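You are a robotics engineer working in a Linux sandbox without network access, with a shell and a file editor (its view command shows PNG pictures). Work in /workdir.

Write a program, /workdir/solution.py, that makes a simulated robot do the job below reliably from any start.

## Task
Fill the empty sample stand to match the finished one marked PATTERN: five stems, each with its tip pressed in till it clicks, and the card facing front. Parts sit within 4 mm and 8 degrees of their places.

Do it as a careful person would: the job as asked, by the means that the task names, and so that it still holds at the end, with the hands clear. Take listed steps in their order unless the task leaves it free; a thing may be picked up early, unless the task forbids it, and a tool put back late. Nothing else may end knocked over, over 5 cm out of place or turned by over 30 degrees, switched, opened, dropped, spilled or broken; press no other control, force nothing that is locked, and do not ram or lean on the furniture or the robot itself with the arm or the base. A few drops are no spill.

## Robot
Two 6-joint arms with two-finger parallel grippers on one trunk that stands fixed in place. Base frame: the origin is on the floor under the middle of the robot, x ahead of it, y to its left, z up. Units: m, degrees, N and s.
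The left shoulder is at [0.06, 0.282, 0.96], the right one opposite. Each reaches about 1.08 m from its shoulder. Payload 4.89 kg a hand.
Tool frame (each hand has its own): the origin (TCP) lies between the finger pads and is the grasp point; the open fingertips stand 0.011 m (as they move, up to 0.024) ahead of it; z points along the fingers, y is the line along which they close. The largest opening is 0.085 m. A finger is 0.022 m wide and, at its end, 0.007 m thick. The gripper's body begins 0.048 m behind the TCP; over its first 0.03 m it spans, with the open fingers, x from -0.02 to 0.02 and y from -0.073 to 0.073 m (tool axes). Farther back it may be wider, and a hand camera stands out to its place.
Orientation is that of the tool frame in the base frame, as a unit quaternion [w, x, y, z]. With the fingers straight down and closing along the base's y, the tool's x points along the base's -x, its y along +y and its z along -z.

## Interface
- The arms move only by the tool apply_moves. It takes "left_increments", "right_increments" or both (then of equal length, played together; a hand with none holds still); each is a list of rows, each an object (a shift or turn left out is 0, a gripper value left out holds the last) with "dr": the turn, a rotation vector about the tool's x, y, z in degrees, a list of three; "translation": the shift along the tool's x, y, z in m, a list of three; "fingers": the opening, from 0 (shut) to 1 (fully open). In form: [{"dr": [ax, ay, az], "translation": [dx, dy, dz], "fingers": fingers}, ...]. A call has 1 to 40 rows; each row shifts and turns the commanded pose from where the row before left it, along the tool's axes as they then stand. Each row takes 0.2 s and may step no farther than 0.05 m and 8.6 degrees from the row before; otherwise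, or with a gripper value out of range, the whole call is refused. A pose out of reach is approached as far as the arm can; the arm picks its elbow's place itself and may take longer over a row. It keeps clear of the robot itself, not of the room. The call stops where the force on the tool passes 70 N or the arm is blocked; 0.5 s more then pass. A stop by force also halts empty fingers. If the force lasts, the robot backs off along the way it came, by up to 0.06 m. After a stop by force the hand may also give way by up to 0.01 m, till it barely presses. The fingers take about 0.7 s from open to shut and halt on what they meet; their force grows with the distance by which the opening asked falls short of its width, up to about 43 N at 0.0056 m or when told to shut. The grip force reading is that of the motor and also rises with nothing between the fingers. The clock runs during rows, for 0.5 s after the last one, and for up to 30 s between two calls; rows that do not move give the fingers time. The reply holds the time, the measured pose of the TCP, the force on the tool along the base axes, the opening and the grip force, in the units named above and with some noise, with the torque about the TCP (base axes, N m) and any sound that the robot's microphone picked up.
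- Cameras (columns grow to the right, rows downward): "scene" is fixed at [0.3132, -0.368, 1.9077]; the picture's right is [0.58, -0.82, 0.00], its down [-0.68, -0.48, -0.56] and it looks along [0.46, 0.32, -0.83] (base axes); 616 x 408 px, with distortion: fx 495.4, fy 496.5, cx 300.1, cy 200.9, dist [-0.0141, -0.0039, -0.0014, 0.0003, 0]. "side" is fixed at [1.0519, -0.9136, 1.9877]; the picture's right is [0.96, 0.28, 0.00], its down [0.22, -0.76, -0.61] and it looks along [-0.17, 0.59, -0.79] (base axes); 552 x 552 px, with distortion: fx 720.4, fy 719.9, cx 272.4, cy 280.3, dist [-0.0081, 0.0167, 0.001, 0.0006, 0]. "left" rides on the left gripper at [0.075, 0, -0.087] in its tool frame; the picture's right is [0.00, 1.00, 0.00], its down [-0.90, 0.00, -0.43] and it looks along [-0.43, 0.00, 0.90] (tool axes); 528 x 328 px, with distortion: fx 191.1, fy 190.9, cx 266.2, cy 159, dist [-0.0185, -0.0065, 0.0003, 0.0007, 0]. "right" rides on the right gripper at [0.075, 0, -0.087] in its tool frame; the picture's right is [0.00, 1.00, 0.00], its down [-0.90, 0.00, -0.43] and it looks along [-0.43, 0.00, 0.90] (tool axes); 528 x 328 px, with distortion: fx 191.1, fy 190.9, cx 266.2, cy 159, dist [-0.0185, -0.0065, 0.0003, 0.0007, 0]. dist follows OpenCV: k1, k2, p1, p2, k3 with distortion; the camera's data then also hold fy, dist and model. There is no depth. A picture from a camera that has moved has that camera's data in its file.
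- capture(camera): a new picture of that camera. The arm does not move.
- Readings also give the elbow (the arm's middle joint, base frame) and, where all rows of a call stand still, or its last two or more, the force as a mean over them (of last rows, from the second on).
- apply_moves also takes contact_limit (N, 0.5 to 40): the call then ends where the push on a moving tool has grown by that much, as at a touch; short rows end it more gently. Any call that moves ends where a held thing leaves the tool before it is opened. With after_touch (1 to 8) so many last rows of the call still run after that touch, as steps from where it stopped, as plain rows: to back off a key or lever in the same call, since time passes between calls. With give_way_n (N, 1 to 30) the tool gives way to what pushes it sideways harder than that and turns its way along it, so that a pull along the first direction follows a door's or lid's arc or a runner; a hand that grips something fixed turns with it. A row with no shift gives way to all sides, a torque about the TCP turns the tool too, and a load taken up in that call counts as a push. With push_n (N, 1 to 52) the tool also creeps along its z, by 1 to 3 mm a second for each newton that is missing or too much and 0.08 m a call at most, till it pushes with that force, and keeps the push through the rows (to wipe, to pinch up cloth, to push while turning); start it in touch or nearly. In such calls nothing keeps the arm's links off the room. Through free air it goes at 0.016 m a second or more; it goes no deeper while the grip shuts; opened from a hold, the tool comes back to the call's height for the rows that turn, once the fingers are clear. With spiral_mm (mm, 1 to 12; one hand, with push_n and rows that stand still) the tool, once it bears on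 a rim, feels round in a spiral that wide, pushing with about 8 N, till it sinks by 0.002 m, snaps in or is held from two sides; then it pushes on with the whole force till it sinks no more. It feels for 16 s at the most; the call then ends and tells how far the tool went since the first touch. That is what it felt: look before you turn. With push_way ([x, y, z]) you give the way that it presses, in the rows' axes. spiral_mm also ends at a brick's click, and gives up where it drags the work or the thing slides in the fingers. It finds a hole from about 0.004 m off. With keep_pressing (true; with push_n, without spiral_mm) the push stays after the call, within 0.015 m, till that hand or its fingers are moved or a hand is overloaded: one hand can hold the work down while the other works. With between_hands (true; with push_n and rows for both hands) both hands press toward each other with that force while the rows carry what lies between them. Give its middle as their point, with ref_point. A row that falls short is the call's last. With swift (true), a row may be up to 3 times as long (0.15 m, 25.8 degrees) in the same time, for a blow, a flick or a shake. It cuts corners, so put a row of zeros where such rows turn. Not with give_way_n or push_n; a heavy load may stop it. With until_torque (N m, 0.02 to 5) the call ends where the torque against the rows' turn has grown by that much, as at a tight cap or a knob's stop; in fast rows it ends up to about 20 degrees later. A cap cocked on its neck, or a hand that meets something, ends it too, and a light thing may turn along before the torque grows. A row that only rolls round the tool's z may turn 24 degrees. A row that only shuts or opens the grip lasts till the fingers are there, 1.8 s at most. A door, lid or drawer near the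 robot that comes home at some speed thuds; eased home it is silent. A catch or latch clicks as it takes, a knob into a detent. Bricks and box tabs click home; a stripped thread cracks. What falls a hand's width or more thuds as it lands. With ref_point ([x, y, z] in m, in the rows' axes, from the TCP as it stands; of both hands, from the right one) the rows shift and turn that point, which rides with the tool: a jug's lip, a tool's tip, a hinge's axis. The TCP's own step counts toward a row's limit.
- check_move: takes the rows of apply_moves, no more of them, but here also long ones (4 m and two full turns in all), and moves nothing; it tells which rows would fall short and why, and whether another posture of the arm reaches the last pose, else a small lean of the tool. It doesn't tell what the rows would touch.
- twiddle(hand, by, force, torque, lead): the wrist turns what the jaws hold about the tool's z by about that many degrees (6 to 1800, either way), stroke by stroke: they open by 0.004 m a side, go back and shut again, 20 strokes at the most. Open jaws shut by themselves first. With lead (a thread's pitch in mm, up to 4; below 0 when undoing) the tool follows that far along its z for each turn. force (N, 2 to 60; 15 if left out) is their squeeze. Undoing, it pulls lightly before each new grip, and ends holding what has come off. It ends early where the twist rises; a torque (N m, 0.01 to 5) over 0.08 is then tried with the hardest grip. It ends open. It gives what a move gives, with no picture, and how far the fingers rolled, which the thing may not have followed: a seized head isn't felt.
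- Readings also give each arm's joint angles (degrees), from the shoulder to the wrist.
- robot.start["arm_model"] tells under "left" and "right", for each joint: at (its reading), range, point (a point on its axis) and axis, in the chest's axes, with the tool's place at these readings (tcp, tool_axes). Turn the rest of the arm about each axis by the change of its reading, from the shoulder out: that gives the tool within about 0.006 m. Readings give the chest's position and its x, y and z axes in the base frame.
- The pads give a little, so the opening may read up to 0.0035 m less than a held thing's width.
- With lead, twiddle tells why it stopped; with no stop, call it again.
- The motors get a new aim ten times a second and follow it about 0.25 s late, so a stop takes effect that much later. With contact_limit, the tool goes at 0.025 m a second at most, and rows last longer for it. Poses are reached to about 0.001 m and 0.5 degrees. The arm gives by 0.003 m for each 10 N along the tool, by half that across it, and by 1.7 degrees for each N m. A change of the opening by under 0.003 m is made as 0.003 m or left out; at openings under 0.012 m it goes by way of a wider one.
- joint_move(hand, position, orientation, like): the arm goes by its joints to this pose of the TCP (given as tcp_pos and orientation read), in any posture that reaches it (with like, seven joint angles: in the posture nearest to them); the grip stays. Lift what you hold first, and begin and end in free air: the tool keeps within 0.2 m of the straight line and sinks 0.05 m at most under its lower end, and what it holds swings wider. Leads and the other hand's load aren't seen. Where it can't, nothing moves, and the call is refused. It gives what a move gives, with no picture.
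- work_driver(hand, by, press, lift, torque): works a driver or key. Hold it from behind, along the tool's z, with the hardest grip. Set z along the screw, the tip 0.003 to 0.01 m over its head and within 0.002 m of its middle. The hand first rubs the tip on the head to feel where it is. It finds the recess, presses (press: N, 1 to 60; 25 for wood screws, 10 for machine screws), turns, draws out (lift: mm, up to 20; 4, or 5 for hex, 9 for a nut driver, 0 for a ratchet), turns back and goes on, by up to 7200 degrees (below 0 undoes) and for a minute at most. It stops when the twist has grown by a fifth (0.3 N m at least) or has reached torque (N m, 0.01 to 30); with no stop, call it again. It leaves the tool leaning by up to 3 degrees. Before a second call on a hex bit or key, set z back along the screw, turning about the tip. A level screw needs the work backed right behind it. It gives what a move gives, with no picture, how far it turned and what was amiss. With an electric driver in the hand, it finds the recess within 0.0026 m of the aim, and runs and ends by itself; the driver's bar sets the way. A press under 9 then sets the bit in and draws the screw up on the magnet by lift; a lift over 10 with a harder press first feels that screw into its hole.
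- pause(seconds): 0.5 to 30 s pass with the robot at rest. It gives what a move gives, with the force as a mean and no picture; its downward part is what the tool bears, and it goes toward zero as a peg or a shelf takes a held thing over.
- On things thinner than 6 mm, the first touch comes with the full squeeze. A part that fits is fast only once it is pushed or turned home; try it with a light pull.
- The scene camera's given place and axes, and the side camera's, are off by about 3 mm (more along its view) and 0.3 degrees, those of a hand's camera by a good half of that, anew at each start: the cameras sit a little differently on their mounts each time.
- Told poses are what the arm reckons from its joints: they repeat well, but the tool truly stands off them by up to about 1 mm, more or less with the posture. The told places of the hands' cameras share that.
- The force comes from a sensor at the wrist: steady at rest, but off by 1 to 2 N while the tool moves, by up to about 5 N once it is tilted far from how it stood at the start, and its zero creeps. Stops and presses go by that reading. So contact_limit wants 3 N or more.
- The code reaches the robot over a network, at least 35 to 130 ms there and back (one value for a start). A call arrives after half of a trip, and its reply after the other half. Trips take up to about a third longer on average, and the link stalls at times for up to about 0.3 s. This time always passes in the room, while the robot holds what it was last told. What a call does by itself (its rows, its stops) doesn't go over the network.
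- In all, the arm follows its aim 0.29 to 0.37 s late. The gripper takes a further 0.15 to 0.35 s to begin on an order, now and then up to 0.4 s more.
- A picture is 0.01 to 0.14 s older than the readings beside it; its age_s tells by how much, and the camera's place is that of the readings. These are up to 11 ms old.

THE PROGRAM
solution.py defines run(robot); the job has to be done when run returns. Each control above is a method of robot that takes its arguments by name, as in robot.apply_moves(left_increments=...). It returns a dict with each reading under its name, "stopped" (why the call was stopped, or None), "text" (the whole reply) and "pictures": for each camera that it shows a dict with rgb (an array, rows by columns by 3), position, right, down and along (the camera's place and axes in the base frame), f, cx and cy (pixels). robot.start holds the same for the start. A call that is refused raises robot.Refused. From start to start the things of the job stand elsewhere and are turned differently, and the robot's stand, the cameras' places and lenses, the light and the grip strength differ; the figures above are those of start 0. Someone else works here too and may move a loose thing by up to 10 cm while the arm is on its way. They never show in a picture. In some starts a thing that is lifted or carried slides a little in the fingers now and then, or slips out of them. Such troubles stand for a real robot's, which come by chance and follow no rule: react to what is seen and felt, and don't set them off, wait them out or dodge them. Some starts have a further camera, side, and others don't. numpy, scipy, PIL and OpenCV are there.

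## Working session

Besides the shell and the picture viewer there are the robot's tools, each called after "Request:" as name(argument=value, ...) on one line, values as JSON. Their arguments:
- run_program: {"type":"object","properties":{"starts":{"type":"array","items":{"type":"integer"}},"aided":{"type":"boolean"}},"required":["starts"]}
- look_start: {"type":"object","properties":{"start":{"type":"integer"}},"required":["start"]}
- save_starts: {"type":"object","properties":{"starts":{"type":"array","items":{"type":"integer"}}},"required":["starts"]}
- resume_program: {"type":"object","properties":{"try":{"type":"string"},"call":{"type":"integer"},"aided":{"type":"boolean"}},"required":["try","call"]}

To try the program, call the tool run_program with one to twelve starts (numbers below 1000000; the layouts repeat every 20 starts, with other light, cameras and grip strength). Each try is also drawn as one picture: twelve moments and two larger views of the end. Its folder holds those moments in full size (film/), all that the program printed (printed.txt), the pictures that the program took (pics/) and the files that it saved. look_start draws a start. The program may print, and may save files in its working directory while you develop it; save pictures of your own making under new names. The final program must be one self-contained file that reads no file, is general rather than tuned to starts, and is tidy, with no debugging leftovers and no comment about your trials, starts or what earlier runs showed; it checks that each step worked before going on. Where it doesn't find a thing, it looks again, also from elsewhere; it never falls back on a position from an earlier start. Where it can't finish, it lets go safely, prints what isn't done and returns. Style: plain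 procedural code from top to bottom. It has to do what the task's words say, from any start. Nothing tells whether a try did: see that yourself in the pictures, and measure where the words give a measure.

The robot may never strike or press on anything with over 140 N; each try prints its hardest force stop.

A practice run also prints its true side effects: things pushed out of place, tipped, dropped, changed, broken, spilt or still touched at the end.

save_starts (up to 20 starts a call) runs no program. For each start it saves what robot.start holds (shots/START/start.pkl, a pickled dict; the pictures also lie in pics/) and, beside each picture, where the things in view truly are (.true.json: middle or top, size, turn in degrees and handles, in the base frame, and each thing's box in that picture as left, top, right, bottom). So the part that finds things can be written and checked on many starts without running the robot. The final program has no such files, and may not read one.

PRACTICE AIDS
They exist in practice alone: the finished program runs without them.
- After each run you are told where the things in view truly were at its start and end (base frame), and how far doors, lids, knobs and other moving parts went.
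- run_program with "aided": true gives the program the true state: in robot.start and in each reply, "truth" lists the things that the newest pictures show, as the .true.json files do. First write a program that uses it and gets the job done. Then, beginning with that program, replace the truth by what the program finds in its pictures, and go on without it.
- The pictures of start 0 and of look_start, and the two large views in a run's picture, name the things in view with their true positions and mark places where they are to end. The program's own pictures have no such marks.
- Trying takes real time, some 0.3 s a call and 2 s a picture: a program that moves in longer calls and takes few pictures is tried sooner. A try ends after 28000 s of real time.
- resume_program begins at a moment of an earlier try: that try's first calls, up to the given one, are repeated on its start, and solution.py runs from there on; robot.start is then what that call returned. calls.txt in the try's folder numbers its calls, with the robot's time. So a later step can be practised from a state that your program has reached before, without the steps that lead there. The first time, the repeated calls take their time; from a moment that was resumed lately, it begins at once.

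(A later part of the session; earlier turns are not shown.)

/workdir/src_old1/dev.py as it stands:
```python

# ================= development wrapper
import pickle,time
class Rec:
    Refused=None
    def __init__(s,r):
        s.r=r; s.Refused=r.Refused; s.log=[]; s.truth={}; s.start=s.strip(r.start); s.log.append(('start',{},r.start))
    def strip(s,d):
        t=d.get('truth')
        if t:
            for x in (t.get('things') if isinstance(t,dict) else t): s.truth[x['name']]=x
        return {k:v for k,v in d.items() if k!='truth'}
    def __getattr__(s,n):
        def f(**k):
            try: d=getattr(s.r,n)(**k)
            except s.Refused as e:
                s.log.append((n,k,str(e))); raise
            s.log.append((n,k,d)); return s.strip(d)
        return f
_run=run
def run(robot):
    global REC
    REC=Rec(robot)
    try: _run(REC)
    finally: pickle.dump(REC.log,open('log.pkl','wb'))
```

```bash
cd /workdir && cat src/p3.py src/p4.py
```

```text
# ---------------------------------------------------------------- the things on the bench
# Colours are relative to the bench's top; sizes are in mm.

BLACK, YELLOW, MAROON, ROSE = (0.22, 0.22, 0.22), (1.0, 0.82, 0.25), (0.6, 0.28, 0.38), (0.85, 0.7, 0.75)
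CREAM, GREY, WHITE = (1.09, 1.08, 0.98), (0.79, 0.8, 0.81), (0.85, 0.83, 0.77)
PINK, BLUE, GOLD, GREEN = (0.8, 0.47, 0.53), (0.22, 0.37, 0.58), (0.68, 0.52, 0.2), (0.26, 0.48, 0.3)
RED, BROWN, STEEL = (0.82, 0.2, 0.19), (0.62, 0.4, 0.25), (0.62, 0.62, 0.6)


def rod(grip, lie, *pieces):
    """A round part made of pieces (colour, (height, radius), ...), measured from its foot.

    grip is the height at which it is held, lie the angle of its axis when it lies on its side."""
    rings = np.array([(h / 1000, np.interp(h, *np.transpose(profile)) / 1000, *colour)
                      for colour, *profile in pieces
                      for h in np.arange(profile[0][0] + 0.75, profile[-1][0], 1.5)])
    heights, radii = rings[:, 0], rings[:, 1]
    return SimpleNamespace(bodies=[lathe(*profile) for _, *profile in pieces], heights=heights, radii=radii,
                           colours=rings[:, 2:], length=pieces[-1][-1][0] / 1000, grip=grip / 1000, lie=lie,
                           rest=max(radii * np.sin(np.radians(lie)) - heights * np.cos(np.radians(lie))))


SHANK = (WHITE, (0, 1.0), (0.8, 1.5), (6, 1.5))
STEMS = {name + " stem": rod(44, 92, (colour, (0, 9), (19, 9)), (colour, (19, 3.2), (54, 3.2)))
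         for name, colour in dict(pink=PINK, white=WHITE, blue=BLUE, gold=GOLD, green=GREEN).items()}
TIPS = {
    "lip brush": rod(16, 87, SHANK, ((0.67, 0.56, 0.29), (6, 3.5), (19, 3.7)),
                     (BROWN, (19, 3.7), (23, 4.5), (27, 4.2), (31, 2.8), (36, 0.4))),
    "mascara brush": rod(18, 94, SHANK, (BLACK, (6, 3), (11, 3)), (BLACK, (11, 5), (36, 3.2))),
    "silicone tip": rod(14, 104, SHANK, (RED, (6, 3), (9, 5.2), (12, 6), (17, 5.7), (24, 3.4), (31, 0.5))),
    "flocked tip": rod(20, 91, SHANK,
                       ((0.92, 0.9, 0.85), (6, 3), (18, 4.8), (22, 4.8), (27, 3.8), (31, 2), (32, 0.8))),
    "steel ball tip": rod(20, 77, SHANK, (STEEL, (6, 3), (14, 3)),
                          (STEEL, *[(20 - 6 * np.cos(a), 6 * np.sin(a)) for a in np.linspace(0.1, 3.1, 12)])),
}
RODS = {**STEMS, **TIPS}

SOCKETS = block([-14], np.arange(2, -3, -1) * 42, [8])
STEM_HOLES = block([0], np.arange(2, -3, -1) * 46, [7])
TIP_HOLES = block([-35], np.arange(2, -3, -1) * 42, [8])
TIP_SEAT = 0.048 * UP
STAND_SLOT, BOARD_SLOT = np.array([0.022, 0, 0.019]), np.array([0.04, 0, 0.014])

CARD = block((-1, 1), (-95, 95), (0, 88))
SHAPES = {"card": [CARD], **{name: part.bodies for name, part in RODS.items()}}
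PATTERN_ROW = np.vstack([block((-23, 23), (-93, 93), (20, 92)), block((-66, -40), (-42, 42), [0])])
BACKDROPS = {None: (0.93, 0.93, 0.93), "tip board": GREY, "stem board": CREAM, "stand": BLACK}
STAND_BOXES = [((-35, 35), (-110, 110), 19.5), ((14, 30), (-101.5, 101.5), 31)]
BOXES = {"pattern": STAND_BOXES, "stand": STAND_BOXES, "stem board": [((-25, 25), (-115, 115), 12)],
         "tip board": [((-55, 55), (-110, 110), 14), ((32, 48), (-101.5, 101.5), 30)]}


def rim(x, y, z):
    """Points round the front and the ends of a rectangle."""
    return np.vstack([block([-x], span(y, 4), [z]), block(span(x, 4), (-y, y), [z])])


# Each look is a list of (colours, tint tolerance, weight, points of one height).
VIVID = [PINK, BLUE, GOLD, GREEN]
LOOKS = {
    "pattern": [([BLACK], 0.12, 1, block(span(28, 4), span(104, 4), [19])),
                ([YELLOW], 0.12, 2, block(span(8, 4) - 53, span(32, 4), [0])),
                ([BLACK], 0.12, -1, rim(45, 122, 10))],
    "stand": [([BLACK], 0.12, 1, block(span(32, 4), span(108, 4), [12])),
              ([BLACK], 0.12, -1, rim(46, 122, 0))],
    "tip board": [([MAROON], 0.03, 1, block(span(4, 4) + 40, span(92, 4), [93])),
                  ([MAROON], 0.03, -1, block(span(4, 4) + 40, (-110, -106, -102, 102, 106, 110), [93])),
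                  ([ROSE], 0.015, 0.5, block([40], span(92, 4), [50])),
                  ([GREY], 0.02, 0.5, block(span(40, 4) - 10, span(104, 4), [14]))],
    "stem board": [([CREAM], 0.015, 1, block((-21, -17, 17, 21), span(112, 4), [12])),
                   ([CREAM], 0.015, -1, rim(36, 126, 6)),
                   (VIVID, 0.05, 1, block(span(4, 4), np.add.outer(span(92, 46), span(4, 4)).ravel(), [22])),
                   (VIVID, 0.05, -1, block((-18, 0, 18), span(92, 46)[1:] - 23, [22]))],
}


# ---------------------------------------------------------------- finding the stands and boards

def best_spot(pics, look, taken, near, reach):
    """The spot whose colours best match a look, near a point and off the spots already taken."""
    xs, ys = near[0] + span(min(reach, 0.3) + 0.15, 0.004), near[1] + span(reach + 0.15, 0.004)
    maps = []
    for colours, tint, _, points in look:
        cells = grid(xs, ys, [BENCH + points[0, 2]]).reshape(len(xs), len(ys), 3)
        total, seen = 0.0, 1e-3
        for pic in pics:
            pixels = project(pic, cells)
            weight = (sample(pic.mask, pixels) > 0.99) * nearness(pic, cells)
            image = sample(cv2.GaussianBlur(pic.image, (0, 0), 0.7), pixels)
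            total = total + weight * np.max([likeness(image, c, tint=tint) for c in colours], 0)
            seen = seen + weight
        maps.append(np.float32(total / seen))
    centres = grid(xs, ys, [0])
    free = (abs(centres[:, :2] - near[:2]) < [min(reach, 0.3), reach]).all(1)
    for spot in taken:
        free &= distance(centres, [prism(spot, (-55, 55), (-150, 150), 0)]) > 0
    best = (-np.inf, None)
    for yaw in span(45, 3):
        score = 0
        for (_, _, weight, points), likely in zip(look, maps):
            kernel = np.zeros((81, 81), np.float32)
            cells = np.round(points @ turn(UP, yaw).T / 0.004).astype(int) + 40
            np.add.at(kernel, (cells[:, 0], cells[:, 1]), weight / len(points))
            score = score + cv2.filter2D(likely, -1, kernel, borderType=cv2.BORDER_CONSTANT).ravel() * free
        best = max(best, (score.max(), (*centres[score.argmax(), :2], yaw)))
    return np.array(best[1]), best[0]


def card_pose(name, spot):
    """The pose of a card that stands in the slot of that stand or board."""
    pose = on_bench(spot)
    return carry(pose, BOARD_SLOT if name == "tip board" else STAND_SLOT), pose[1]


def bodies_of(cell, name, spot):
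    """The boxes that a stand or board is made of, and its card if it has one."""
    cards = [carry(card_pose(name, spot), CARD)] if name in ("pattern", cell.card_in) else []
    return [carry(on_bench(spot), block(x, y, (0, top))) for x, y, top in BOXES[name]] + cards


def fit_spot(cell, pics, name, guess, reach=0.008):
    """Fit a stand or board to the edges near a guess.  Returns its spot and the fit's support."""
    shifts = grid(span(reach, 0.001), span(reach, 0.001), [0])
    yaws = span(4, 1)
    scores = [edge_scores(pics, bodies_of(cell, name, guess + [0, 0, yaw]), shifts) for yaw in yaws]
    i, j = np.unravel_index(np.argmax(scores), np.shape(scores))
    return fit(pics, lambda spot, _: bodies_of(cell, name, spot), guess + shifts[j] + [0, 0, yaws[i]],
               (0.002, 0.002, 1.5), reaches=(2, 1.5, 1.5))


# ---------------------------------------------------------------- finding stems and tips

def rod_bodies(name, foot, axis):
    return [carry((foot, turn(swing(UP, axis))), body) for body in RODS[name].bodies]


def match(pics, name, feet, axes, backdrop=None):
    """How well a stem or tip shows at each of the places: its own colours, standing out all round.

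    backdrop is the colour of the ground that it lies on, where that is known."""
    part, axes = RODS[name], np.broadcast_to(axes, feet.shape)[:, None]
    heights, radii = np.r_[part.heights, -0.003, part.length + 0.003], np.r_[part.radii, 0.003, 0.003]
    centres = feet[:, None] + heights[:, None] * axes
    total, weights = np.zeros((2, len(feet), len(part.radii)))
    for pic in pics:
        if not sample(pic.mask, project(pic, centres[::5, ::4])).any():
            continue
        sideways = np.cross(axes, centres - pic.eye)
        far, wide = np.linalg.norm(centres - pic.eye, axis=-1), np.linalg.norm(sideways, axis=-1) + 1e-9
        middle = project(pic, centres)
        across = project(pic, centres + sideways * (radii / wide)[..., None]) - middle
        beyond = across * (1 + 1.8 / (np.linalg.norm(across, axis=-1, keepdims=True) + 1e-9))
        inside = sample(pic.image, np.array([middle + 0.45 * across, middle - 0.45 * across]))
        outside = sample(pic.image, np.array([middle + beyond, middle - beyond]))
        ridge = np.sqrt(np.maximum(((outside - inside).prod(0)).sum(-1), 0))[:, :-2]
        body, ends = inside.mean(0)[:, :-2], inside.mean(0)[:, -2:]
        shown = likeness(body, part.colours, tint=0.07) * np.tanh(ridge / 0.15)
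        apart = np.linalg.norm(ends - np.average(body, 1, part.radii)[:, None], axis=-1).mean(1)
        shown *= 0.5 + 0.5 * np.minimum(apart / (ridge.mean(1) + 0.02), 1)[:, None]
        if backdrop:
            ring = np.array([middle + 3 * beyond - 2 * across, middle - 3 * beyond + 2 * across])
            odd = sample(pic.mask, ring) * (1 - likeness(sample(pic.image, ring), backdrop, 0.3, 0.08))
            shown *= (1 - odd.mean((0, 2)))[:, None] ** 2
        seen = sample(pic.mask, np.array([middle + beyond, middle, middle - beyond])).min(0) > 0.99
        weight = (seen * (wide / far) ** 2 * (0.25 / far) ** 3)[:, :-2]
        total, weights = total + shown * weight, weights + weight
    covered = np.minimum(weights / 0.15, 1) * np.sqrt(part.radii)
    return (covered * total / (weights + 1e-9)).sum(1) / np.maximum(covered.sum(1), 0.75 * np.sqrt(part.radii).sum())


def best_match(pics, name, feet, axes, backdrop=None):
    scores = match(pics, name, feet, axes, backdrop)
    best = scores.argmax()
    return SimpleNamespace(foot=feet[best], axis=np.broadcast_to(axes, feet.shape)[best], score=scores[best])


def standing_near(pics, name, foot, reach=0.003, backdrop=None):
    steps = span(reach, 0.0015)
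    return best_match(pics, name, foot + grid(steps, steps, [0]), UP, backdrop)


def lying(name, middles, headings):
    """Feet and axes of a part that lies with its middle over these points of the ground."""
    part, lie, angles = RODS[name], np.radians(RODS[name].lie), np.radians(headings)
    axes = np.stack([np.cos(angles) * np.sin(lie), np.sin(angles) * np.sin(lie), 0 * angles + np.cos(lie)], -1)
    return middles + part.rest * UP - axes * [1, 1, 0] * part.length / 2, axes


def lying_near(pics, name, middle, backdrop):
    """The best place for a lying part round a point, searched coarsely and then finely."""
    length, facing = RODS[name].length, 0.0
    for along, step, across, turns in ((0.3 * length, 0.005, 0.003, span(180, 15)), (0.004, 0.002, 0.003, span(12, 6))):
        a, b, angles = grid(span(along, step), span(across, step / 2), facing + turns).T
        offsets = (a + 1j * b) * np.exp(1j * np.radians(angles))
        middles = middle + np.stack([offsets.real, offsets.imag, 0 * a], -1)
        found = best_match(pics, name, *lying(name, middles, angles), backdrop)
        facing = bearing(found.axis)
        middle = np.r_[(found.foot + found.axis * length / 2)[:2], middle[2]]
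    return found


def ground(cell, points):
    """Height of the bench, board or stand under each point."""
    levels = np.full(len(points), BENCH)
    for name, spot in cell.spots.items():
        inside = distance(points * [1, 1, 0], [prism(spot, *BOXES[name][0])]) < 0
        levels[inside] = BENCH + BOXES[name][0][2] / 1000
    return levels


def specks(cell, pics, level, count):
    """The points of the ground at that height where something small stands out most."""
    xs, ys = np.arange(*cell.area[:2], 0.0015), np.arange(*cell.area[2:], 0.0015)
    points = grid(xs, ys, [level])
    cells = points.reshape(len(xs), len(ys), 3) + 0.005 * UP
    total, weights = 0.0, 0.3
    for pic in pics:
        plain = cv2.medianBlur(np.uint8(np.clip(pic.image * 160, 0, 255)), 21) / np.float32(160)
        odd = np.linalg.norm(cv2.GaussianBlur(pic.image, (0, 0), 0.8) - plain, axis=-1)
        pixels = project(pic, cells)
        weight = (sample(pic.mask, pixels) > 0.99) * nearness(pic, cells)
        total, weights = total + weight * np.sqrt(sample(odd, pixels)), weights + weight
    strength = cv2.GaussianBlur(np.float32(total / weights), (0, 0), 2.5)
    peaks = np.flatnonzero(strength == cv2.dilate(strength, np.ones((13, 13))))
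    peaks = peaks[ground(cell, points[peaks]) == level]
    return points[peaks[np.argsort(-strength.ravel()[peaks])[:count]]]


def assign(pics, names, feet):
    """Give each of the parts its own one of the places where they may stand."""
    table = [[standing_near(pics, name, foot) for foot in feet] for name in names]
    rows, columns = linear_sum_assignment([[-found.score for found in row] for row in table])
    return {list(names)[i]: SimpleNamespace(index=j, foot=feet[j], axis=UP, score=table[i][j].score)
            for i, j in zip(rows, columns)}


def screened(pics, bodies):
    """The pictures with whatever these bodies cover left out."""
    return [SimpleNamespace(**{**vars(pic), "mask": pic.mask * open_view(pic, bodies)}) for pic in pics]


def holes(cell, name, points):
    return carry(on_bench(cell.spots[name]), points)


def find_standing(cell, pics):
    sockets = holes(cell, "stand", SOCKETS)
    return {**assign(pics, STEMS, [*holes(cell, "stem board", STEM_HOLES), *sockets]),
            **assign(pics, TIPS, [*holes(cell, "tip board", TIP_HOLES), *(sockets + TIP_SEAT)])}


def ground_views(cell, pics, support, skip):
    """The pictures with only the bench (support None) or the top of a board left in."""
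    covers = [body for name, found in cell.parts.items() if name != skip
              for body in rod_bodies(name, found.foot, found.axis)]
    covers += [body for name, spot in cell.spots.items() for body in bodies_of(cell, name, spot)[name == support:]]
    views = screened(pics, covers + [carry(on_bench(cell.spots["pattern"]), PATTERN_ROW)])
    if support:
        x, y, top = BOXES[support][0]
        tiles = [carry(on_bench(cell.spots[support]), block(x, y, [top]))]
    else:
        tiles = [grid(cell.area[:2], (y, y + 0.051), [BENCH]) for y in np.arange(*cell.area[2:], 0.05)]
    for view in views:
        view.mask *= cv2.erode(1 - open_view(view, tiles, 0), np.ones((3, 3)))
    return views


def measure_area(cell, pics):
    """Find the strip of bare bench between the front edge and the fixtures at the back."""
    front, back, right, left = cell.area
    cell.area = front - 0.06, back + 0.06, right, left
    xs, ys = np.arange(*cell.area[:2], 0.002), np.arange(right + 0.15, left - 0.1, 0.004)
    cells = grid(xs, ys, [BENCH]).reshape(len(xs), len(ys), 3)
    total, weights = 0.0, 1e-3
    for view in ground_views(cell, pics, None, None):
        pixels = project(view, cells)
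        weight = (sample(view.mask, pixels) > 0.99) * nearness(view, cells)
        total = total + weight * likeness(sample(view.image, pixels), BACKDROPS[None], 0.2, 0.05)
        weights = weights + weight
    bare = xs[total.sum(1) / weights.sum(1) > 0.65]
    cell.area = (bare[0], bare[-1], right, left) if len(bare) > 100 else (front, back, right, left)


def loose_near(views, name, point, support):
    """The best match of a part that lies near a point, or of a stem that stands there."""
    found = [lying_near(views, name, point, BACKDROPS[support])]
    if name in STEMS:
        found.append(standing_near(views, name, point, 0.009, BACKDROPS[support]))
    return max(found, key=lambda place: place.score)


def loose_candidates(cell, pics, names):
    """Places (score, name, point, support) where the parts may lie, the likeliest first."""
    candidates = []
    for support in BACKDROPS:
        views = ground_views(cell, pics, support, None)
        level = BENCH + BOXES[support][0][2] / 1000 if support else BENCH
        for point in specks(cell, views, level, 4 if support else 30):
            near = sorted(views, key=lambda view: -nearness(view, point) * sample(view.mask, project(view, point)))
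            for name in names:
                found = loose_near(near[:3], name, point, support)
                middle = np.r_[(found.foot + found.axis * RODS[name].length / 2)[:2], level]
                candidates.append((found.score, name, middle, support))
    return sorted(candidates, key=lambda candidate: -candidate[0])



# ---------------------------------------------------------------- planning

HOVER_OPENING = 0.05
WATCH_OPENING = 0.02
FROM_ABOVE = [((azimuth, slope), (azimuth, tilt), reach) for reach in (0.15, 0.18, 0.22)
              for slope, tilt in ((10, 0), (0, -20), (20, 20), (-15, -35), (30, 35))
              for azimuth in (0, 45, -45, 90, -90, 140, -140)]


def bounding(spot, body):
    """The prism round a body, square to a spot."""
    points = local(on_bench(spot), body) * 1000
    low, high = points.min(0), points.max(0)
    return prism(spot, (low[0], high[0]), (low[1], high[1]), high[2])


def obstacles(cell, skip=(), level=BENCH):
    """Whatever stands higher than a level, with fences for the fixtures round the work area."""
    front, back, right, left = cell.area
    prisms = [prism((back, 0, 0), (0, 500), (-900, 900), 50), prism((back, 0, 0), (35, 500), (-900, 900), 110),
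              prism((front, left, 0), (0, 500), (60, 500), 50), prism((front, right, 0), (0, 500), (-500, -60), 50),
              prism(cell.spots["pattern"], (-23, -5), (-93, 93), 98)]
    for name, spot in cell.spots.items():
        count = 3 if name == "pattern" or "card" not in skip else 2
        prisms += [bounding(spot, body) for body in bodies_of(cell, name, spot)[:count]]
    for name, found in cell.parts.items():
        if name not in skip:
            prisms += [bounding((*found.foot[:2], bearing(found.axis)), body)
                       for body in rod_bodies(name, found.foot, found.axis)]
    return [box for box in prisms if box[-1] > level + 0.001]


def hands_for(point):
    return sorted(SIDE, key=lambda hand: -SIDE[hand] * (point[1] - 0.03))


def arm_points(hand, pose, width):
    """Points on the gripper and round the wrist."""
    ball = 0.06 * grid(*[(-1, 0, 1)] * 3) / np.sqrt(2)
    return np.vstack([carry(pose, hand_points(width)), *(centre + ball for centre in posture(hand, pose)[1])])


def viewpoint(cell, hand, target, options, skip=(), other_arm=None):
    """The hand's pose for the first of the options that gives a free view of a target.

    An option is the line of sight and the way of the fingers, each (azimuth, tilt), and the distance."""
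    prisms = obstacles(cell, skip)
    for line, fingers, reach in options:
        sight, axes = tool(*line)[:, 2], tool(*fingers)
        pose = target - reach * sight - axes @ cell.mounts[hand][0], axes
        if (posture(hand, pose) and distance(target - np.outer(np.arange(0.03, reach, 0.005), sight), prisms).min() > 0.006
                and clearance(hand, pose, hand_points(WATCH_OPENING), prisms) > 0.015
                and (not other_arm or other_arm.query(arm_points(hand, pose, WATCH_OPENING), distance_upper_bound=0.03)[0].min() > 0.02)):
            return pose
    return None


def lies(found):
    return found.axis[2] < 0.8


def level_under(cell, point):
    return ground(cell, point[None])[0]


def standing_grips(cell, name, hand):
    found, part = cell.parts[name], RODS[name]
    centre = found.foot + part.grip * UP
    room = centre[2] - level_under(cell, centre) - 0.0015
    for tilt in (40, 45, 34, 50, 25) if name in TIPS else (38, 45, 30, 52, 20, 10):
        sin, cos = np.sin(np.radians(tilt)), np.cos(np.radians(tilt))
        between_pads = [max(0.011 - (room - 0.005 * cos) / sin, -0.002), 0, 0.019]
        for azimuth in (0, 15, -15, 30, -30, 45, -45, 60, -60, 80, -80):
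            azimuth = SIDE[hand] * -azimuth
            pose = centre - tool(azimuth, tilt) @ between_pads, tool(azimuth, tilt)
            yield pose, compose(inverse(pose), (found.foot, turn(UP, azimuth))), 0.024


def lying_grips(cell, name, tilts, skews, flips=(1,)):
    """Grips with the corners of the pads on the ground, right under the part."""
    found, part = cell.parts[name], RODS[name]
    centre, facing = found.foot + part.grip * found.axis, bearing(found.axis)
    for skew, tilt, flip in itertools.product(skews, tilts, flips):
        if abs(skew) > 20:
            centre = found.foot + part.length / 2 * found.axis
        width = round(0.022 + part.length * abs(np.sin(np.radians(skew))) * (abs(skew) > 20), 3)
        azimuth = facing + 90 - 90 * flip
        corner = [0.011 * np.clip(flip * tilt / 10, -1, 1), 0, finger_end(width)]
        floor = np.r_[centre[:2], level_under(cell, centre) + 0.001]
        pose, square = ((floor - axes @ corner, axes) for axes in (tool(azimuth + skew, flip * tilt), tool(azimuth, flip * tilt)))
        yield pose, compose(inverse(square), (found.foot, turn(UP, azimuth) @ turn([0, 1, 0], flip * part.lie))), width


def card_grips(cell, hand):
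    card = card_pose(cell.card_in, cell.spots[cell.card_in])
    for tilt, along in ((0, 0), (15, 0), (25, 0.02), (35, 0.02), (35, 0.05), (45, 0.05), (50, 0.075), (60, 0.08)):
        for flip in (1, -1):
            axes = tool(cell.spots[cell.card_in][2] - flip * SIDE[hand] * 90, flip * tilt)
            pose = carry(card, [0, SIDE[hand] * along, 0.078]) - axes @ [0, 0, 0.012], axes
            yield pose, compose(inverse(pose), card), 0.02


def goal_of(cell, name, turned=0):
    """The pose in which a thing is to end; stems and tips may be turned about their axes."""
    if name == "card":
        return card_pose("stand", cell.spots["stand"])
    socket = holes(cell, "stand", SOCKETS[cell.sockets[name]])
    return socket + TIP_SEAT * (name in TIPS), turn(UP, cell.spots["stand"][2] + turned)


def stem_for(cell, tip):
    return next(name for name in STEMS if cell.sockets[name] == cell.sockets[tip])


def partners(cell, name):
    return (name, stem_for(cell, name)) if name in TIPS else (name,)


def depth_of(name):
    """How far a thing goes in."""
    return 0.006 if name in TIPS else 0.012


def plan_put(cell, name, hand, grip):
    """How the thing is turned to suit the hand, and the pose from which the other hand watches."""
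    yaw, side = cell.spots["stand"][2], SIDE[hand]
    skip = partners(cell, name)
    prisms = obstacles(cell, skip)
    for turned in (0,) if name == "card" else (45, 35, 55, 25, 15, 0, -15):
        goal = goal_of(cell, name, -side * turned)
        pose = compose(goal, inverse(grip))
        if clearance(hand, pose, hand_points(0.022), prisms) < (0.002 if name == "card" else 0.004):
            continue
        other_arm = cKDTree(np.vstack([arm_points(hand, shifted(pose, rise * UP), 0.022) for rise in (0, 0.03)]))
        if name == "card":
            options = [((yaw + side * off, 50), (yaw + side * (off - 20), 45), reach)
                       for reach in (0.2, 0.23, 0.26, 0.3) for off in (10, 25, 40)]
        else:
            slopes = (70, 62) if name in TIPS else (55, 62)
            options = [((yaw + side * (apart - turned), slope), (yaw + side * (apart - turned - aside), slope - slant), reach)
                       for reach in (0.13, 0.15, 0.18, 0.22) for slope in slopes for apart in (100, 85, 70)
                       for aside, slant in ((25, 5), (38, 5), (30, 15)) if apart - turned <= 70]
        target = goal[0] + (0.04 if name == "card" else depth_of(name)) * UP
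        view = viewpoint(cell, OTHER[hand], target, options, skip, other_arm)
        if view:
            return -side * turned, view
    return None


def plan_pick(cell, name, hands=None):
    """A hand, its pose, the thing's pose in it and the opening, such that the thing can go straight in."""
    found = cell.parts.get(name)
    prisms = obstacles(cell, (name,), level_under(cell, found.foot + found.axis * 0.015) if found else BENCH)
    for hand in hands or hands_for(found.foot if found else cell.spots[cell.card_in]):
        if name == "card":
            grips = card_grips(cell, hand)
        elif lies(found):
            grips = lying_grips(cell, name, np.array([44, 40, 48, 36, 52]) - RODS[name].lie, (0, 6, -6, 12, -12))
        else:
            grips = standing_grips(cell, name, hand)
        hopeless = []
        for pose, grip, width in grips:
            if any(np.allclose(grip[1], axes) for axes in hopeless) or clearance(hand, pose, hand_points(width), prisms) < 0.004:
                continue
            if plan_put(cell, name, hand, grip):
                return SimpleNamespace(hand=hand, pose=pose, grip=grip, width=width)
            hopeless.append(grip[1])
    return None


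def plan_rescue(cell, name, hands=None):
    """Any grip, as upright as may be, with which an awkwardly lying part can be moved elsewhere."""
    found = cell.parts[name]
    prisms = obstacles(cell, (name,), level_under(cell, found.foot + found.axis * 0.015))
    for margin in (0.004, 0.001, -0.003) if cell.card_in == "stand" else (0.004, 0.001):
        for hand in hands or hands_for(found.foot):
            for pose, grip, width in lying_grips(cell, name, (0, 15, -15, 30, -30, 45, -45), (0, 15, -15, 30, -30, 45, -45, 90, 75, -75), (1, -1)):
                if clearance(hand, pose, hand_points(width), prisms) > margin:
                    return SimpleNamespace(hand=hand, pose=pose, grip=grip, width=width)
    return None
```

```bash
cd /workdir && cat src/p5.py src/dev.py rp.py
```

```text
# ---------------------------------------------------------------- looking round

SEEN = 0.3


def holds(cell, hand):
    return cell.held is not None and cell.held.hand == hand


def look_from(cell, hand, pose, fingers=FULL_OPENING):
    park(cell, OTHER[hand])
    if holds(cell, hand):
        pose, fingers = shifted(pose, 0.07 * UP), None
    travel(cell, hand, within_reach(hand, pose), fingers)
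    return take(cell, hand)


def first_look(cell):
    """Calibrate the hands' cameras and find roughly where the stands and boards are."""
    pics = []
    for hand, ys in (("left", (0.08, 0.3)), ("right", (-0.16, -0.4))):
        pics += [look_from(cell, hand, (np.array([0.58, y, 0.98]), tool(0, 15))) for y in ys]
        calibrate(cell, hand, pics[-2:])
    spots = {}
    for name, look in LOOKS.items():
        spots[name], score = best_spot(pics, look, spots.values(), (0.74, 0), 0.55)
        note("first", name, spots[name], score)
    back = max(spots["tip board"][0] + 0.04, spots["pattern"][0] + 0.005)
    cell.spots, cell.area = spots, (back - 0.21, back + 0.07, spots["tip board"][1] - 0.25, spots["pattern"][1] + 0.2)


def overview(cell):
    """Pictures of the whole work area, from in front and from above."""
    pics, back = [], cell.area[1]
    for hand, ys in (("left", (cell.spots["pattern"][1] + 0.02, cell.spots["stand"][1] + 0.06)),
                     ("right", cell.spots["tip board"][1] + np.array([0.09, -0.11]))):
        rows = [(back - 0.22, 0.91, 25), (back - 0.1, 0.92, 10 if back > 0.9 else 0)]
        for y in ys:
            pics += [look_from(cell, hand, (np.array([x, y, z]), tool(0, tilt))) for x, z, tilt in rows]
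            rows.reverse()
    return pics


def update_spots(cell, pics):
    on_board = [name for name in STEMS if name not in cell.placed]
    for name, look in LOOKS.items():
        spot, score = cell.spots[name], 0
        if {"tip board": cell.card_in == name, "stem board": len(on_board) > 0}.get(name, True):
            others = [other for key, other in cell.spots.items() if key != name]
            spot, score = best_spot(pics, look, others, spot, 0.13)
        nearest = sorted(pics, key=lambda pic: np.linalg.norm(pic.eye[:2] - spot[:2] + [0.08, 0]))[:3]
        cell.spots[name], support = fit_spot(cell, nearest, name, spot)
        note("spot", name, cell.spots[name], score, support)


def read_pattern(cell, pics):
    sockets = holes(cell, "pattern", SOCKETS)
    places = {**assign(pics, STEMS, sockets), **assign(pics, TIPS, sockets + TIP_SEAT)}
    note("pattern", [(name, found.index, found.score) for name, found in places.items()])
    cell.sockets = {name: found.index for name, found in places.items()}


def look_down_on(cell, point, options=FROM_ABOVE):
    """A picture of a point from close above it, or None if no hand can get there."""
    for hand in hands_for(point):
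        pose = viewpoint(cell, hand, point, options)
        if pose and not holds(cell, hand):
            return look_from(cell, hand, pose, WATCH_OPENING)
    return None


def lost(cell):
    return [name for name in RODS if name not in cell.parts and not (cell.held and cell.held.name == name)]


def find_loose(cell, pics, checked):
    """Look closely at the likeliest places for the parts that stand in no hole."""
    chances = {name: 3 for name in lost(cell)}
    for score, name, point, support in loose_candidates(cell, pics, lost(cell)):
        if name in cell.parts or not chances[name] or score < 0.12 or any(np.linalg.norm(point - p) < 0.02 for p in checked):
            continue
        chances[name] -= 1
        checked.append(point)
        pic = look_down_on(cell, point)
        if pic:
            views = ground_views(cell, [pic], support, None)
            matches = {other: loose_near(views, other, point, support) for other in lost(cell)}
            best = max(matches, key=lambda other: matches[other].score)
            note("loose", name, score, point, support, [(other, found.score) for other, found in matches.items()])
            if matches[best].score > SEEN:
                cell.parts[best] = matches[best]


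def survey(cell):
    """Find everything afresh."""
    if not cell.spots:
        first_look(cell)
    pics = overview(cell)
    update_spots(cell, pics)
    standing = find_standing(cell, pics)
    note("standing", [(name, found.score) for name, found in standing.items()])
    cell.parts = {name: found for name, found in standing.items() if found.score > SEEN and not (cell.held and cell.held.name == name)}
    if not cell.sockets:
        measure_area(cell, pics)
        read_pattern(cell, pics)
    cell.placed = {name for name, found in cell.parts.items() if np.linalg.norm(found.foot - goal_of(cell, name)[0]) < 0.01}
    front, back, right, left = cell.area
    checked = []
    for xs in ([], [back - 0.025], [front + 0.05, back - 0.13]):
        if lost(cell):
            points = grid(xs, np.arange(right + 0.08, left - 0.1, 0.16), [BENCH]) if xs else []
            pics += [pic for pic in (look_down_on(cell, point, FROM_ABOVE[-35:]) for point in points) if pic]
            find_loose(cell, pics, checked)


# ---------------------------------------------------------------- picking up

def sight_part(cell, pic, name):
    """Measure a part's place in a picture taken from right over it."""
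    old, part = cell.parts[name], RODS[name]
    if lies(old):
        middle = old.foot + old.axis * part.length / 2
        middle[2] = level_under(cell, middle)
        found = lying_near([pic], name, middle, None)
    else:
        shifts = grid(span(0.0015, 0.0015), span(0.008, 0.0005), [0]) @ turn(UP, bearing(old.foot - pic.eye)).T
        found = best_match([pic], name, old.foot + shifts, UP)
    centre = found.foot + found.axis * part.length / 2

    def placed(numbers):
        axis = turn(UP, numbers[2]) @ found.axis
        return centre + [*numbers[:2], 0] - axis * part.length / 2, axis

    numbers, support = fit([pic], lambda n, _: rod_bodies(name, *placed(n)), np.zeros(3), (0.001, 0.001, 3), (2, 1.5, 1.5))
    note("sight", name, found.score, support, numbers * [1000, 1000, 1], (placed(numbers)[0] - old.foot) * 1000)
    if found.score < 0.2:
        raise Setback(f"the {name} is no longer where it was")
    found.foot, found.axis = placed(numbers)
    cell.parts[name] = found


def sight_card(cell, pic):
    spot, support = fit_spot(cell, [pic], cell.card_in, cell.spots[cell.card_in], 0.005)
    note("sight card", support, spot - cell.spots[cell.card_in])
    if support < 0.2:
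        raise Setback("the card is no longer where it was")
    cell.spots[cell.card_in] = spot


def approach(cell, name, planner):
    """Hover over a thing and look at it till the plan for gripping it holds good."""
    plan = planner(cell, name)
    for _ in range(3):
        if plan is None:
            return None
        prisms = obstacles(cell)
        hover = next((shifted(plan.pose, rise * UP) for rise in (0.04, 0.06, 0.08, 0.1) if clearance(
            plan.hand, within_reach(plan.hand, shifted(plan.pose, rise * UP)), hand_points(HOVER_OPENING), prisms) > 0.008),
            shifted(plan.pose, 0.12 * UP))
        pic = look_from(cell, plan.hand, hover, max(HOVER_OPENING, plan.width))
        sight_card(cell, pic) if name == "card" else sight_part(cell, pic, name)
        old, plan = plan, planner(cell, name)
        if plan and plan.hand == old.hand and np.linalg.norm(plan.pose[0] - old.pose[0]) < 0.012 and np.trace(plan.pose[1].T @ old.pose[1]) > 2.93:
            return plan
    raise Setback(f"the {name} could not be made out clearly")


def feel_down(cell, hand, drop):
    """Lower the hand gently.  Returns True if it touched something on the way."""
    return move(cell, hand, shifted(cell.aim[hand], -drop * UP), step=0.002, touch=3.5)


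def rise(cell, hand, by):
    move(cell, hand, shifted(cell.aim[hand], by * UP), step=0.005)


def pick(cell, name, plan):
    hand, lying_down = plan.hand, name != "card" and lies(cell.parts[name])
    high = shifted(plan.pose, (cell.aim[hand][0][2] - plan.pose[0][2]) * UP)
    move(cell, hand, within_reach(hand, high), fingers=plan.width, rest=2)
    down = [within_reach(hand, pose) for pose in poses_between(hand, high, shifted(plan.pose, 0.008 * UP), 0.01)]
    blocked = move(cell, hand, *down, step=0.005, touch=6)
    touched = blocked or feel_down(cell, hand, 0.013 if lying_down else 0.008)
    short = measured(cell, hand)[0][2] - plan.pose[0][2]
    note("pick", name, hand, touched, short * 1000)
    if short > 0.003:
        raise Setback(f"something is in the way of the {name}")
    if touched:
        rise(cell, hand, 0.0012)
    width = set_fingers(cell, hand, 0)
    note("width", width)
    if name != "card" and width < 0.003:
        set_fingers(cell, hand, plan.width)
        raise Setback(f"the fingers missed the {name}")
    cell.held = SimpleNamespace(name=name, hand=hand, grip=plan.grip, height=measured(cell, hand)[0][2])
    cell.parts.pop(name, None)
    if name == "card":
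        cell.card_in = None
    rise(cell, hand, 0.025)


# ---------------------------------------------------------------- putting down

def release(cell, width):
    hand, cell.held = cell.held.hand, None
    set_fingers(cell, hand, width)


def lay_down(cell, width=0.024):
    """Lay the held stem or tip on a free patch of the bench, turned so that it is easy to take again."""
    name, hand, grip = cell.held.name, cell.held.hand, cell.held.grip
    prisms, (front, back, right, left) = obstacles(cell), cell.area
    points = grid(np.arange(front + 0.06, back - 0.08, 0.02), np.arange(right + 0.1, left - 0.1, 0.02), [BENCH])
    room = np.minimum(distance(points, prisms), 0.06) - 0.03 * abs(points[:, 1] - cell.spots["stand"][1] + 0.12)
    lean = np.sign(cell.held.lean) * RODS[name].lie
    for point, facing in itertools.product(points[np.argsort(-room)[:12]], (-135, 135, -100, 100)):
        foot, axis = (value[0] for value in lying(name, point[None], np.array([facing])))
        pose = compose((foot, turn(UP, facing + 180 * (lean < 0)) @ turn([0, 1, 0], lean)), inverse(grip))
        if clearance(hand, pose, hand_points(width), prisms) > 0.008:
            cell.parts[name] = SimpleNamespace(foot=foot, axis=axis)
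            if plan_pick(cell, name):
                break
    travel(cell, hand, shifted(pose, 0.025 * UP))
    feel_down(cell, hand, 0.03)
    rise(cell, hand, 0.001)
    release(cell, width)
    rise(cell, hand, 0.02)
    cell.parts[name] = SimpleNamespace(foot=foot, axis=axis)


def nudged(pose, numbers):
    return pose[0] + numbers[:3], turn(numbers[3:6]) @ pose[1]


def sight_goal(cell, pics, turned):
    """Measure the held thing's goal in the two hands' pictures, and bring these into register there."""
    name = cell.held.name
    if name in TIPS:
        (seat, axes), stem, steps = goal_of(cell, name, turned), stem_for(cell, name), span(0.005, 0.001)
        feet = seat - TIP_SEAT + grid(steps, steps, [0])
        scores = np.sqrt(np.prod([match([pic], stem, feet, UP) for pic in pics], 0))
        goal, score = (feet[scores.argmax()] + TIP_SEAT, axes), scores.max()
        bodies, spread = rod_bodies(stem, feet[scores.argmax()], UP), (0.5, 0.5, 0.01)
    else:
        cell.spots["stand"], score = fit_spot(cell, pics, "stand", cell.spots["stand"], 0.004)
        goal, spread = goal_of(cell, name, turned), (0.2, 0.2, 1)
        bodies = bodies_of(cell, "stand", cell.spots["stand"])
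        if name in STEMS:
            bodies += [holes(cell, "stand", lathe((18.8, 9.9), at=socket[:2] * 1000)) for socket in SOCKETS]
    bodies = [local(goal, body) for body in bodies]
    numbers, support = fit(pics, lambda n, pic: [carry(nudged(goal, n), body) + n[6:] * (pic is pics[1]) for body in bodies],
                           np.zeros(9), (0.002, 0.002, 0.001, *spread, 0.001, 0.001, 0.001), (2.5, 2, 1.5, 1.5), 0.06, name in STEMS)
    note("goal", name, score, support, numbers[:3] * 1000, numbers[3:6], numbers[6:] * 1000)
    draw("goal", pics, lambda pic: [carry(nudged(goal, numbers), body) + numbers[6:] * (pic is pics[1]) for body in bodies], goal[0])
    if score < 0.15:
        raise Setback(f"the place for the {name} is no longer where it was")
    pics[1].eye = pics[1].eye - numbers[6:]
    return goal[0] + numbers[:3], turn(UP, numbers[5]) @ goal[1]


def sight_held(cell, pics):
    """Measure the held thing's pose in the two hands' pictures."""
    name, hand_pose = cell.held.name, pics[0].pose
    pose = compose(hand_pose, cell.held.grip)
    fingers = finger_bodies(hand_pose, opening(cell, cell.held.hand))
    side = np.sign(local(hand_pose, pics[1].eye)[1])
    near = [body for body in fingers if side * local(hand_pose, body)[:, 1].mean() > -0.002]
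    pics = [pics[0], *screened(pics[1:], near)]
    pads_centre, closing = carry(hand_pose, [0, 0, 0.019]), hand_pose[1][:, 1]
    shifts = grid(span(0.007, 0.001), [0], span(0.007, 0.001)) @ turn(UP, bearing(closing) - 90).T
    shifts -= np.outer(shifts @ closing, closing)
    trials = []
    for angle in span(20, 4):
        swung = turn(closing, angle)
        trial = pads_centre + swung @ (pose[0] - pads_centre), swung @ pose[1]
        bodies = [carry(trial, body) for body in SHAPES[name]]
        scores = edge_scores(pics[1:], bodies, shifts) + 0.5 * edge_scores(pics[:1], bodies, shifts)
        if name in RODS:
            scores += match(pics[1:], name, trial[0] + shifts, trial[1][:, 2])
        scores -= 5 * np.linalg.norm(shifts, axis=1) + 0.003 * abs(angle)
        trials.append((scores.max(), angle, shifted(trial, shifts[scores.argmax()])))
    score, angle, pose = max(trials)
    spread = (0.001, 0.001, 0.001, 2, 2, 1 if name == "card" else 0.01)
    numbers, support = fit(pics, lambda n, _: [carry(nudged(pose, n), body) for body in SHAPES[name]], np.zeros(6), spread, (2.5, 2, 1.5, 1.5))
    grip = compose(inverse(hand_pose), nudged(pose, numbers))
    note("held", name, score, angle, support, numbers[:3] * 1000, numbers[3:], (grip[0] - cell.held.grip[0]) * 1000)
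    draw("held", pics, lambda pic: [carry(nudged(pose, numbers), body) for body in SHAPES[name]], pose[0])
    cell.held.grip = grip
    return nudged(pose, numbers)


def line_up(cell, turned):
    """Bring the held thing to hang just over its goal.  Returns the goal as it was measured."""
    name, hand = cell.held.name, cell.held.hand
    for _ in range(4):
        pics = [take(cell, hand), take(cell, OTHER[hand])]
        goal = sight_goal(cell, pics, turned)
        now, wanted = sight_held(cell, pics), shifted(goal, (depth_of(name) + 0.004) * UP)
        correction, error = compose(wanted, inverse(now)), wanted[0] - now[0]
        lean = np.degrees(Rotation.from_matrix(correction[1]).magnitude())
        note("error", error * 1000, lean)
        if np.hypot(*error[:2]) < 0.0004 and abs(error[2]) < 0.002 and lean < (0.6 if name == "card" else 2):
            break
        aim = compose(correction, cell.aim[hand])
        if clearance(hand, aim, hand_points(0.01), obstacles(cell, partners(cell, name))) < 0:
            raise Setback(f"the {name} has turned too far in the fingers")
        move(cell, hand, shifted(aim, 0.004 * UP), aim, step=0.01, rest=2)
    return goal


def above_goal(cell, goal):
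    """How far the held thing still is above its goal."""
    return compose(measured(cell, cell.held.hand), cell.held.grip)[0][2] - goal[0][2]


def lower_in(cell, goal):
    touched = feel_down(cell, cell.held.hand, above_goal(cell, goal) + 0.005)
    note("lower", touched, above_goal(cell, goal) * 1000)
    return above_goal(cell, goal) < 0.003


def press_in(cell, goal):
    """Press the held tip down in small steps.  Returns True once it has clicked."""
    hand = cell.held.hand
    free = load(cell, hand)
    for _ in range(20):
        move(cell, hand, shifted(cell.aim[hand], -0.0012 * UP), rest=2)
        push, left = load(cell, hand) - free, above_goal(cell, goal)
        note("press", push, left * 1000, cell.reading.get("heard"))
        if "snap" in str(cell.reading.get("heard")):
            rise(cell, hand, max(0.0006 * push - 0.001, 0.001))
            return True
        if push > (9 if left > 0.0045 else 20) or left < -0.004:
            break
    return False


def put(cell):
    name, hand = cell.held.name, cell.held.hand
    plan = plan_put(cell, name, hand, cell.held.grip)
    if plan is None:
        raise Setback(f"the {name} can't be brought to its place as it is held")
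    turned, view = plan
    park(cell, OTHER[hand])
    travel(cell, hand, compose(shifted(goal_of(cell, name, turned), (depth_of(name) + 0.012) * UP), inverse(cell.held.grip)))
    travel(cell, OTHER[hand], view, WATCH_OPENING)
    for _ in range(4):
        goal = line_up(cell, turned)
        start = cell.aim[hand]
        if press_in(cell, goal) if name in TIPS else lower_in(cell, goal):
            break
        move(cell, hand, start, step=0.003)
    else:
        raise Setback(f"the {name} would not go in")
    release(cell, 0.022)
    cell.placed.add(name)
    if name == "card":
        cell.card_in = "stand"
    else:
        cell.parts[name] = SimpleNamespace(foot=goal[0], axis=UP)
    park(cell, OTHER[hand])


# ---------------------------------------------------------------- the job

def unfinished(cell):
    names = sorted(RODS, key=lambda name: (name in TIPS, cell.sockets.get(name, 0)))
    return [name for name in names if name not in cell.placed] + ["card"] * (cell.card_in != "stand")


def fetch(cell, name):
    """Take a thing ready for its place, first laying it elsewhere if need be.  False if there is no way yet."""
    plan = approach(cell, name, plan_pick)
    if plan is None and name != "card" and lies(cell.parts[name]):
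        rescue = approach(cell, name, plan_rescue)
        if rescue:
            lean = (rescue.pose[1] @ rescue.grip[1])[2, 0]
            pick(cell, name, rescue)
            cell.held.lean = -lean
            lay_down(cell, rescue.width)
            plan = approach(cell, name, plan_pick)
    if plan:
        pick(cell, name, plan)
    return plan is not None


def withdraw(cell):
    for hand in sorted(SIDE, key=lambda hand: -cell.aim[hand][0][2]):
        park(cell, hand)


def run(robot):
    cell = SimpleNamespace(robot=robot, reading=robot.start, aim={}, mounts={}, lens_shift={}, white={}, held=None,
                           area=(0.70, 0.77, -0.45, 0.45), spots={}, parts={}, sockets={}, placed=set(), card_in="tip board")
    for hand in SIDE:
        pose, raw = measured(cell, hand), robot.start["pictures"][hand]
        cell.aim[hand], cell.lens_shift[hand], cell.white[hand] = pose, np.zeros(3), np.float32([200] * 3)
        cell.mounts[hand] = local(pose, raw["position"]), np.array([raw["right"], raw["down"], raw["along"]]) @ pose[1]
    for _ in range(5):
        try:
            withdraw(cell)
            survey(cell)
            if cell.held:
                put(cell)
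            if not unfinished(cell):
                break
            for name in unfinished(cell):
                ready = name == "card" or name in cell.parts and (name in STEMS or stem_for(cell, name) in cell.placed)
                if ready and fetch(cell, name):
                    put(cell)
        except (Setback, robot.Refused) as trouble:
            print("Setback:", trouble)
            note("SETBACK", trouble)
            if cell.held and cell.held.name != "card" and opening(cell, cell.held.hand) < 0.003:
                cell.held = None
    withdraw(cell)
    print("Not done: " + ", ".join(unfinished(cell)) if unfinished(cell) else "The stand matches the pattern.")


# ================= development wrapper
import pickle,time,traceback
NOTES=[]; SKETCH=[]
def _f(x):
    if isinstance(x,(float,np.floating)): return '%.3f'%x if abs(x)<1 else '%.1f'%x
    if isinstance(x,(list,tuple,np.ndarray)): return '['+' '.join(_f(v) for v in x)+']'
    return str(x)
def note(*a): NOTES.append('%d '%(len(REC.log)-1)+' '.join(_f(x) for x in a))
_note=note
def note(*a):
    _note(*a)
    if a[0]=='SETBACK' and sum('SETBACK' in n for n in NOTES)>=SETBACKS: raise Enough
def draw(tag,pics,model,at): pass
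LIMIT=700; SETBACKS=1
def slim(d):
    if not isinstance(d,dict): return d
    return {**d,'text':d.get('text','')[-300:],'pictures':{c:{k:v for k,v in p.items() if k!='rgb'} for c,p in (d.get('pictures') or {}).items()}}
class Enough(BaseException): pass
class Rec:
    Refused=None
    def __init__(s,r):
        s.r=r; s.Refused=r.Refused; s.log=[]; s.truth={}; s.start=s.strip(r.start); s.log.append(('start',{},r.start))
    def strip(s,d):
        t=d.get('truth')
        if t:
            for x in (t.get('things') if isinstance(t,dict) else t): s.truth[x['name']]=x
        return {k:v for k,v in d.items() if k!='truth'}
    def __getattr__(s,n):
        def f(**k):
            if len(s.log)>LIMIT: raise Enough
            try: d=getattr(s.r,n)(**k)
            except s.Refused as e:
                s.log.append((n,k,str(e))); raise
            s.log.append((n,k,d))
            if d.get('heard') and d['heard']!='snap': note('HEARD',d['heard'])
            return s.strip(d)
        return f
_run=run
def run(robot):
    global REC
    REC=Rec(robot); t=time.time(); c=time.process_time()
    try: _run(REC)
    except Enough: pass
    except Exception: note(traceback.format_exc()); raise
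    finally:
        note('END real',time.time()-t,'cpu',time.process_time()-c,'sim',[d['time_s'] for n,k,d in REC.log if isinstance(d,dict) and 'time_s' in d][-1])
        if type(robot).__name__!='Fake': pickle.dump([(n,k,slim(d)) for n,k,d in REC.log],open('log.pkl','wb')); open('notes.txt','w').write('\n'.join(NOTES)+'\n')
"""replay a logged run offline"""
from dv import *
import os,sys
np.set_printoptions(precision=3,suppress=True,linewidth=200)
def folder(s):
    return s if isinstance(s,str) and '_' in s and os.path.isdir(s) else sorted(glob.glob(f'runs/*_start{s}'))[-1]
def loadlog(s):
    d=folder(s); L=pickle.load(open(d+'/log.pkl','rb'))
    fs=[f for f in sorted(glob.glob(d+'/pics/*.png'),key=lambda f:int(os.path.basename(f).split('_')[0])) if not os.path.basename(f).startswith('000_')]
    i=0
    for n,k,r in L:
        if not isinstance(r,dict): continue
        for c,p in r['pictures'].items():
            if n=='start': f=d+f'/pics/000_{c}.png'
            else: f=fs[i]; i+=1; assert c in f,(f,c)
            p['rgb']=cv2.imread(f)[...,::-1].copy(); p['file']=f
    return L
class Stop(BaseException): pass
class Fake:
    replay=1
    class Refused(Exception): pass
    def __init__(s,L,upto=1e9): s.L=L; s.i=0; s.start=L[0][2]; s.upto=upto
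    def __getattr__(s,n):
        def f(**k):
            s.i+=1
            if s.i>=min(len(s.L),s.upto) or s.L[s.i][0]!=n or set(s.L[s.i][1])!=set(k): print('replay stops at',s.i); raise Stop
            if isinstance(s.L[s.i][2],str): raise s.Refused(s.L[s.i][2])
            return s.L[s.i][2]
        return f
def replay(s,upto=1e9,code=None,patch=None):
    G={}; exec(compile(code or open(folder(s)+'/solution.py').read(),'sol','exec'),G); G['LIMIT']=1e9; S=G['SKETCH']
    def dr(tag,pics,model,at):
        for p in pics:
            im=draw(G,p,model(p),scale=4); big=cv2.resize(p.mask,None,fx=4,fy=4,interpolation=cv2.INTER_NEAREST)
            im[...,2]=np.where(big>0.5,im[...,2],np.maximum(im[...,2],70))
            S.append((len(G['REC'].log)-1,tag,crop(G,p,im,at+0.008*G['UP'],40,4)))
    G['draw']=dr
    if patch: patch(G)
    try: G['run'](Fake(loadlog(s),upto))
    except Stop: pass
    return G
def show(G,sel=lambda i,t:True,cols=4,n=16):
    S=[x for x in G['SKETCH'] if sel(x[0],x[1])][:n]
    sheet([x[2][::-1,::-1] for x in S],cols,'v/a.png',1,['%d %s'%x[:2] for x in S])
```

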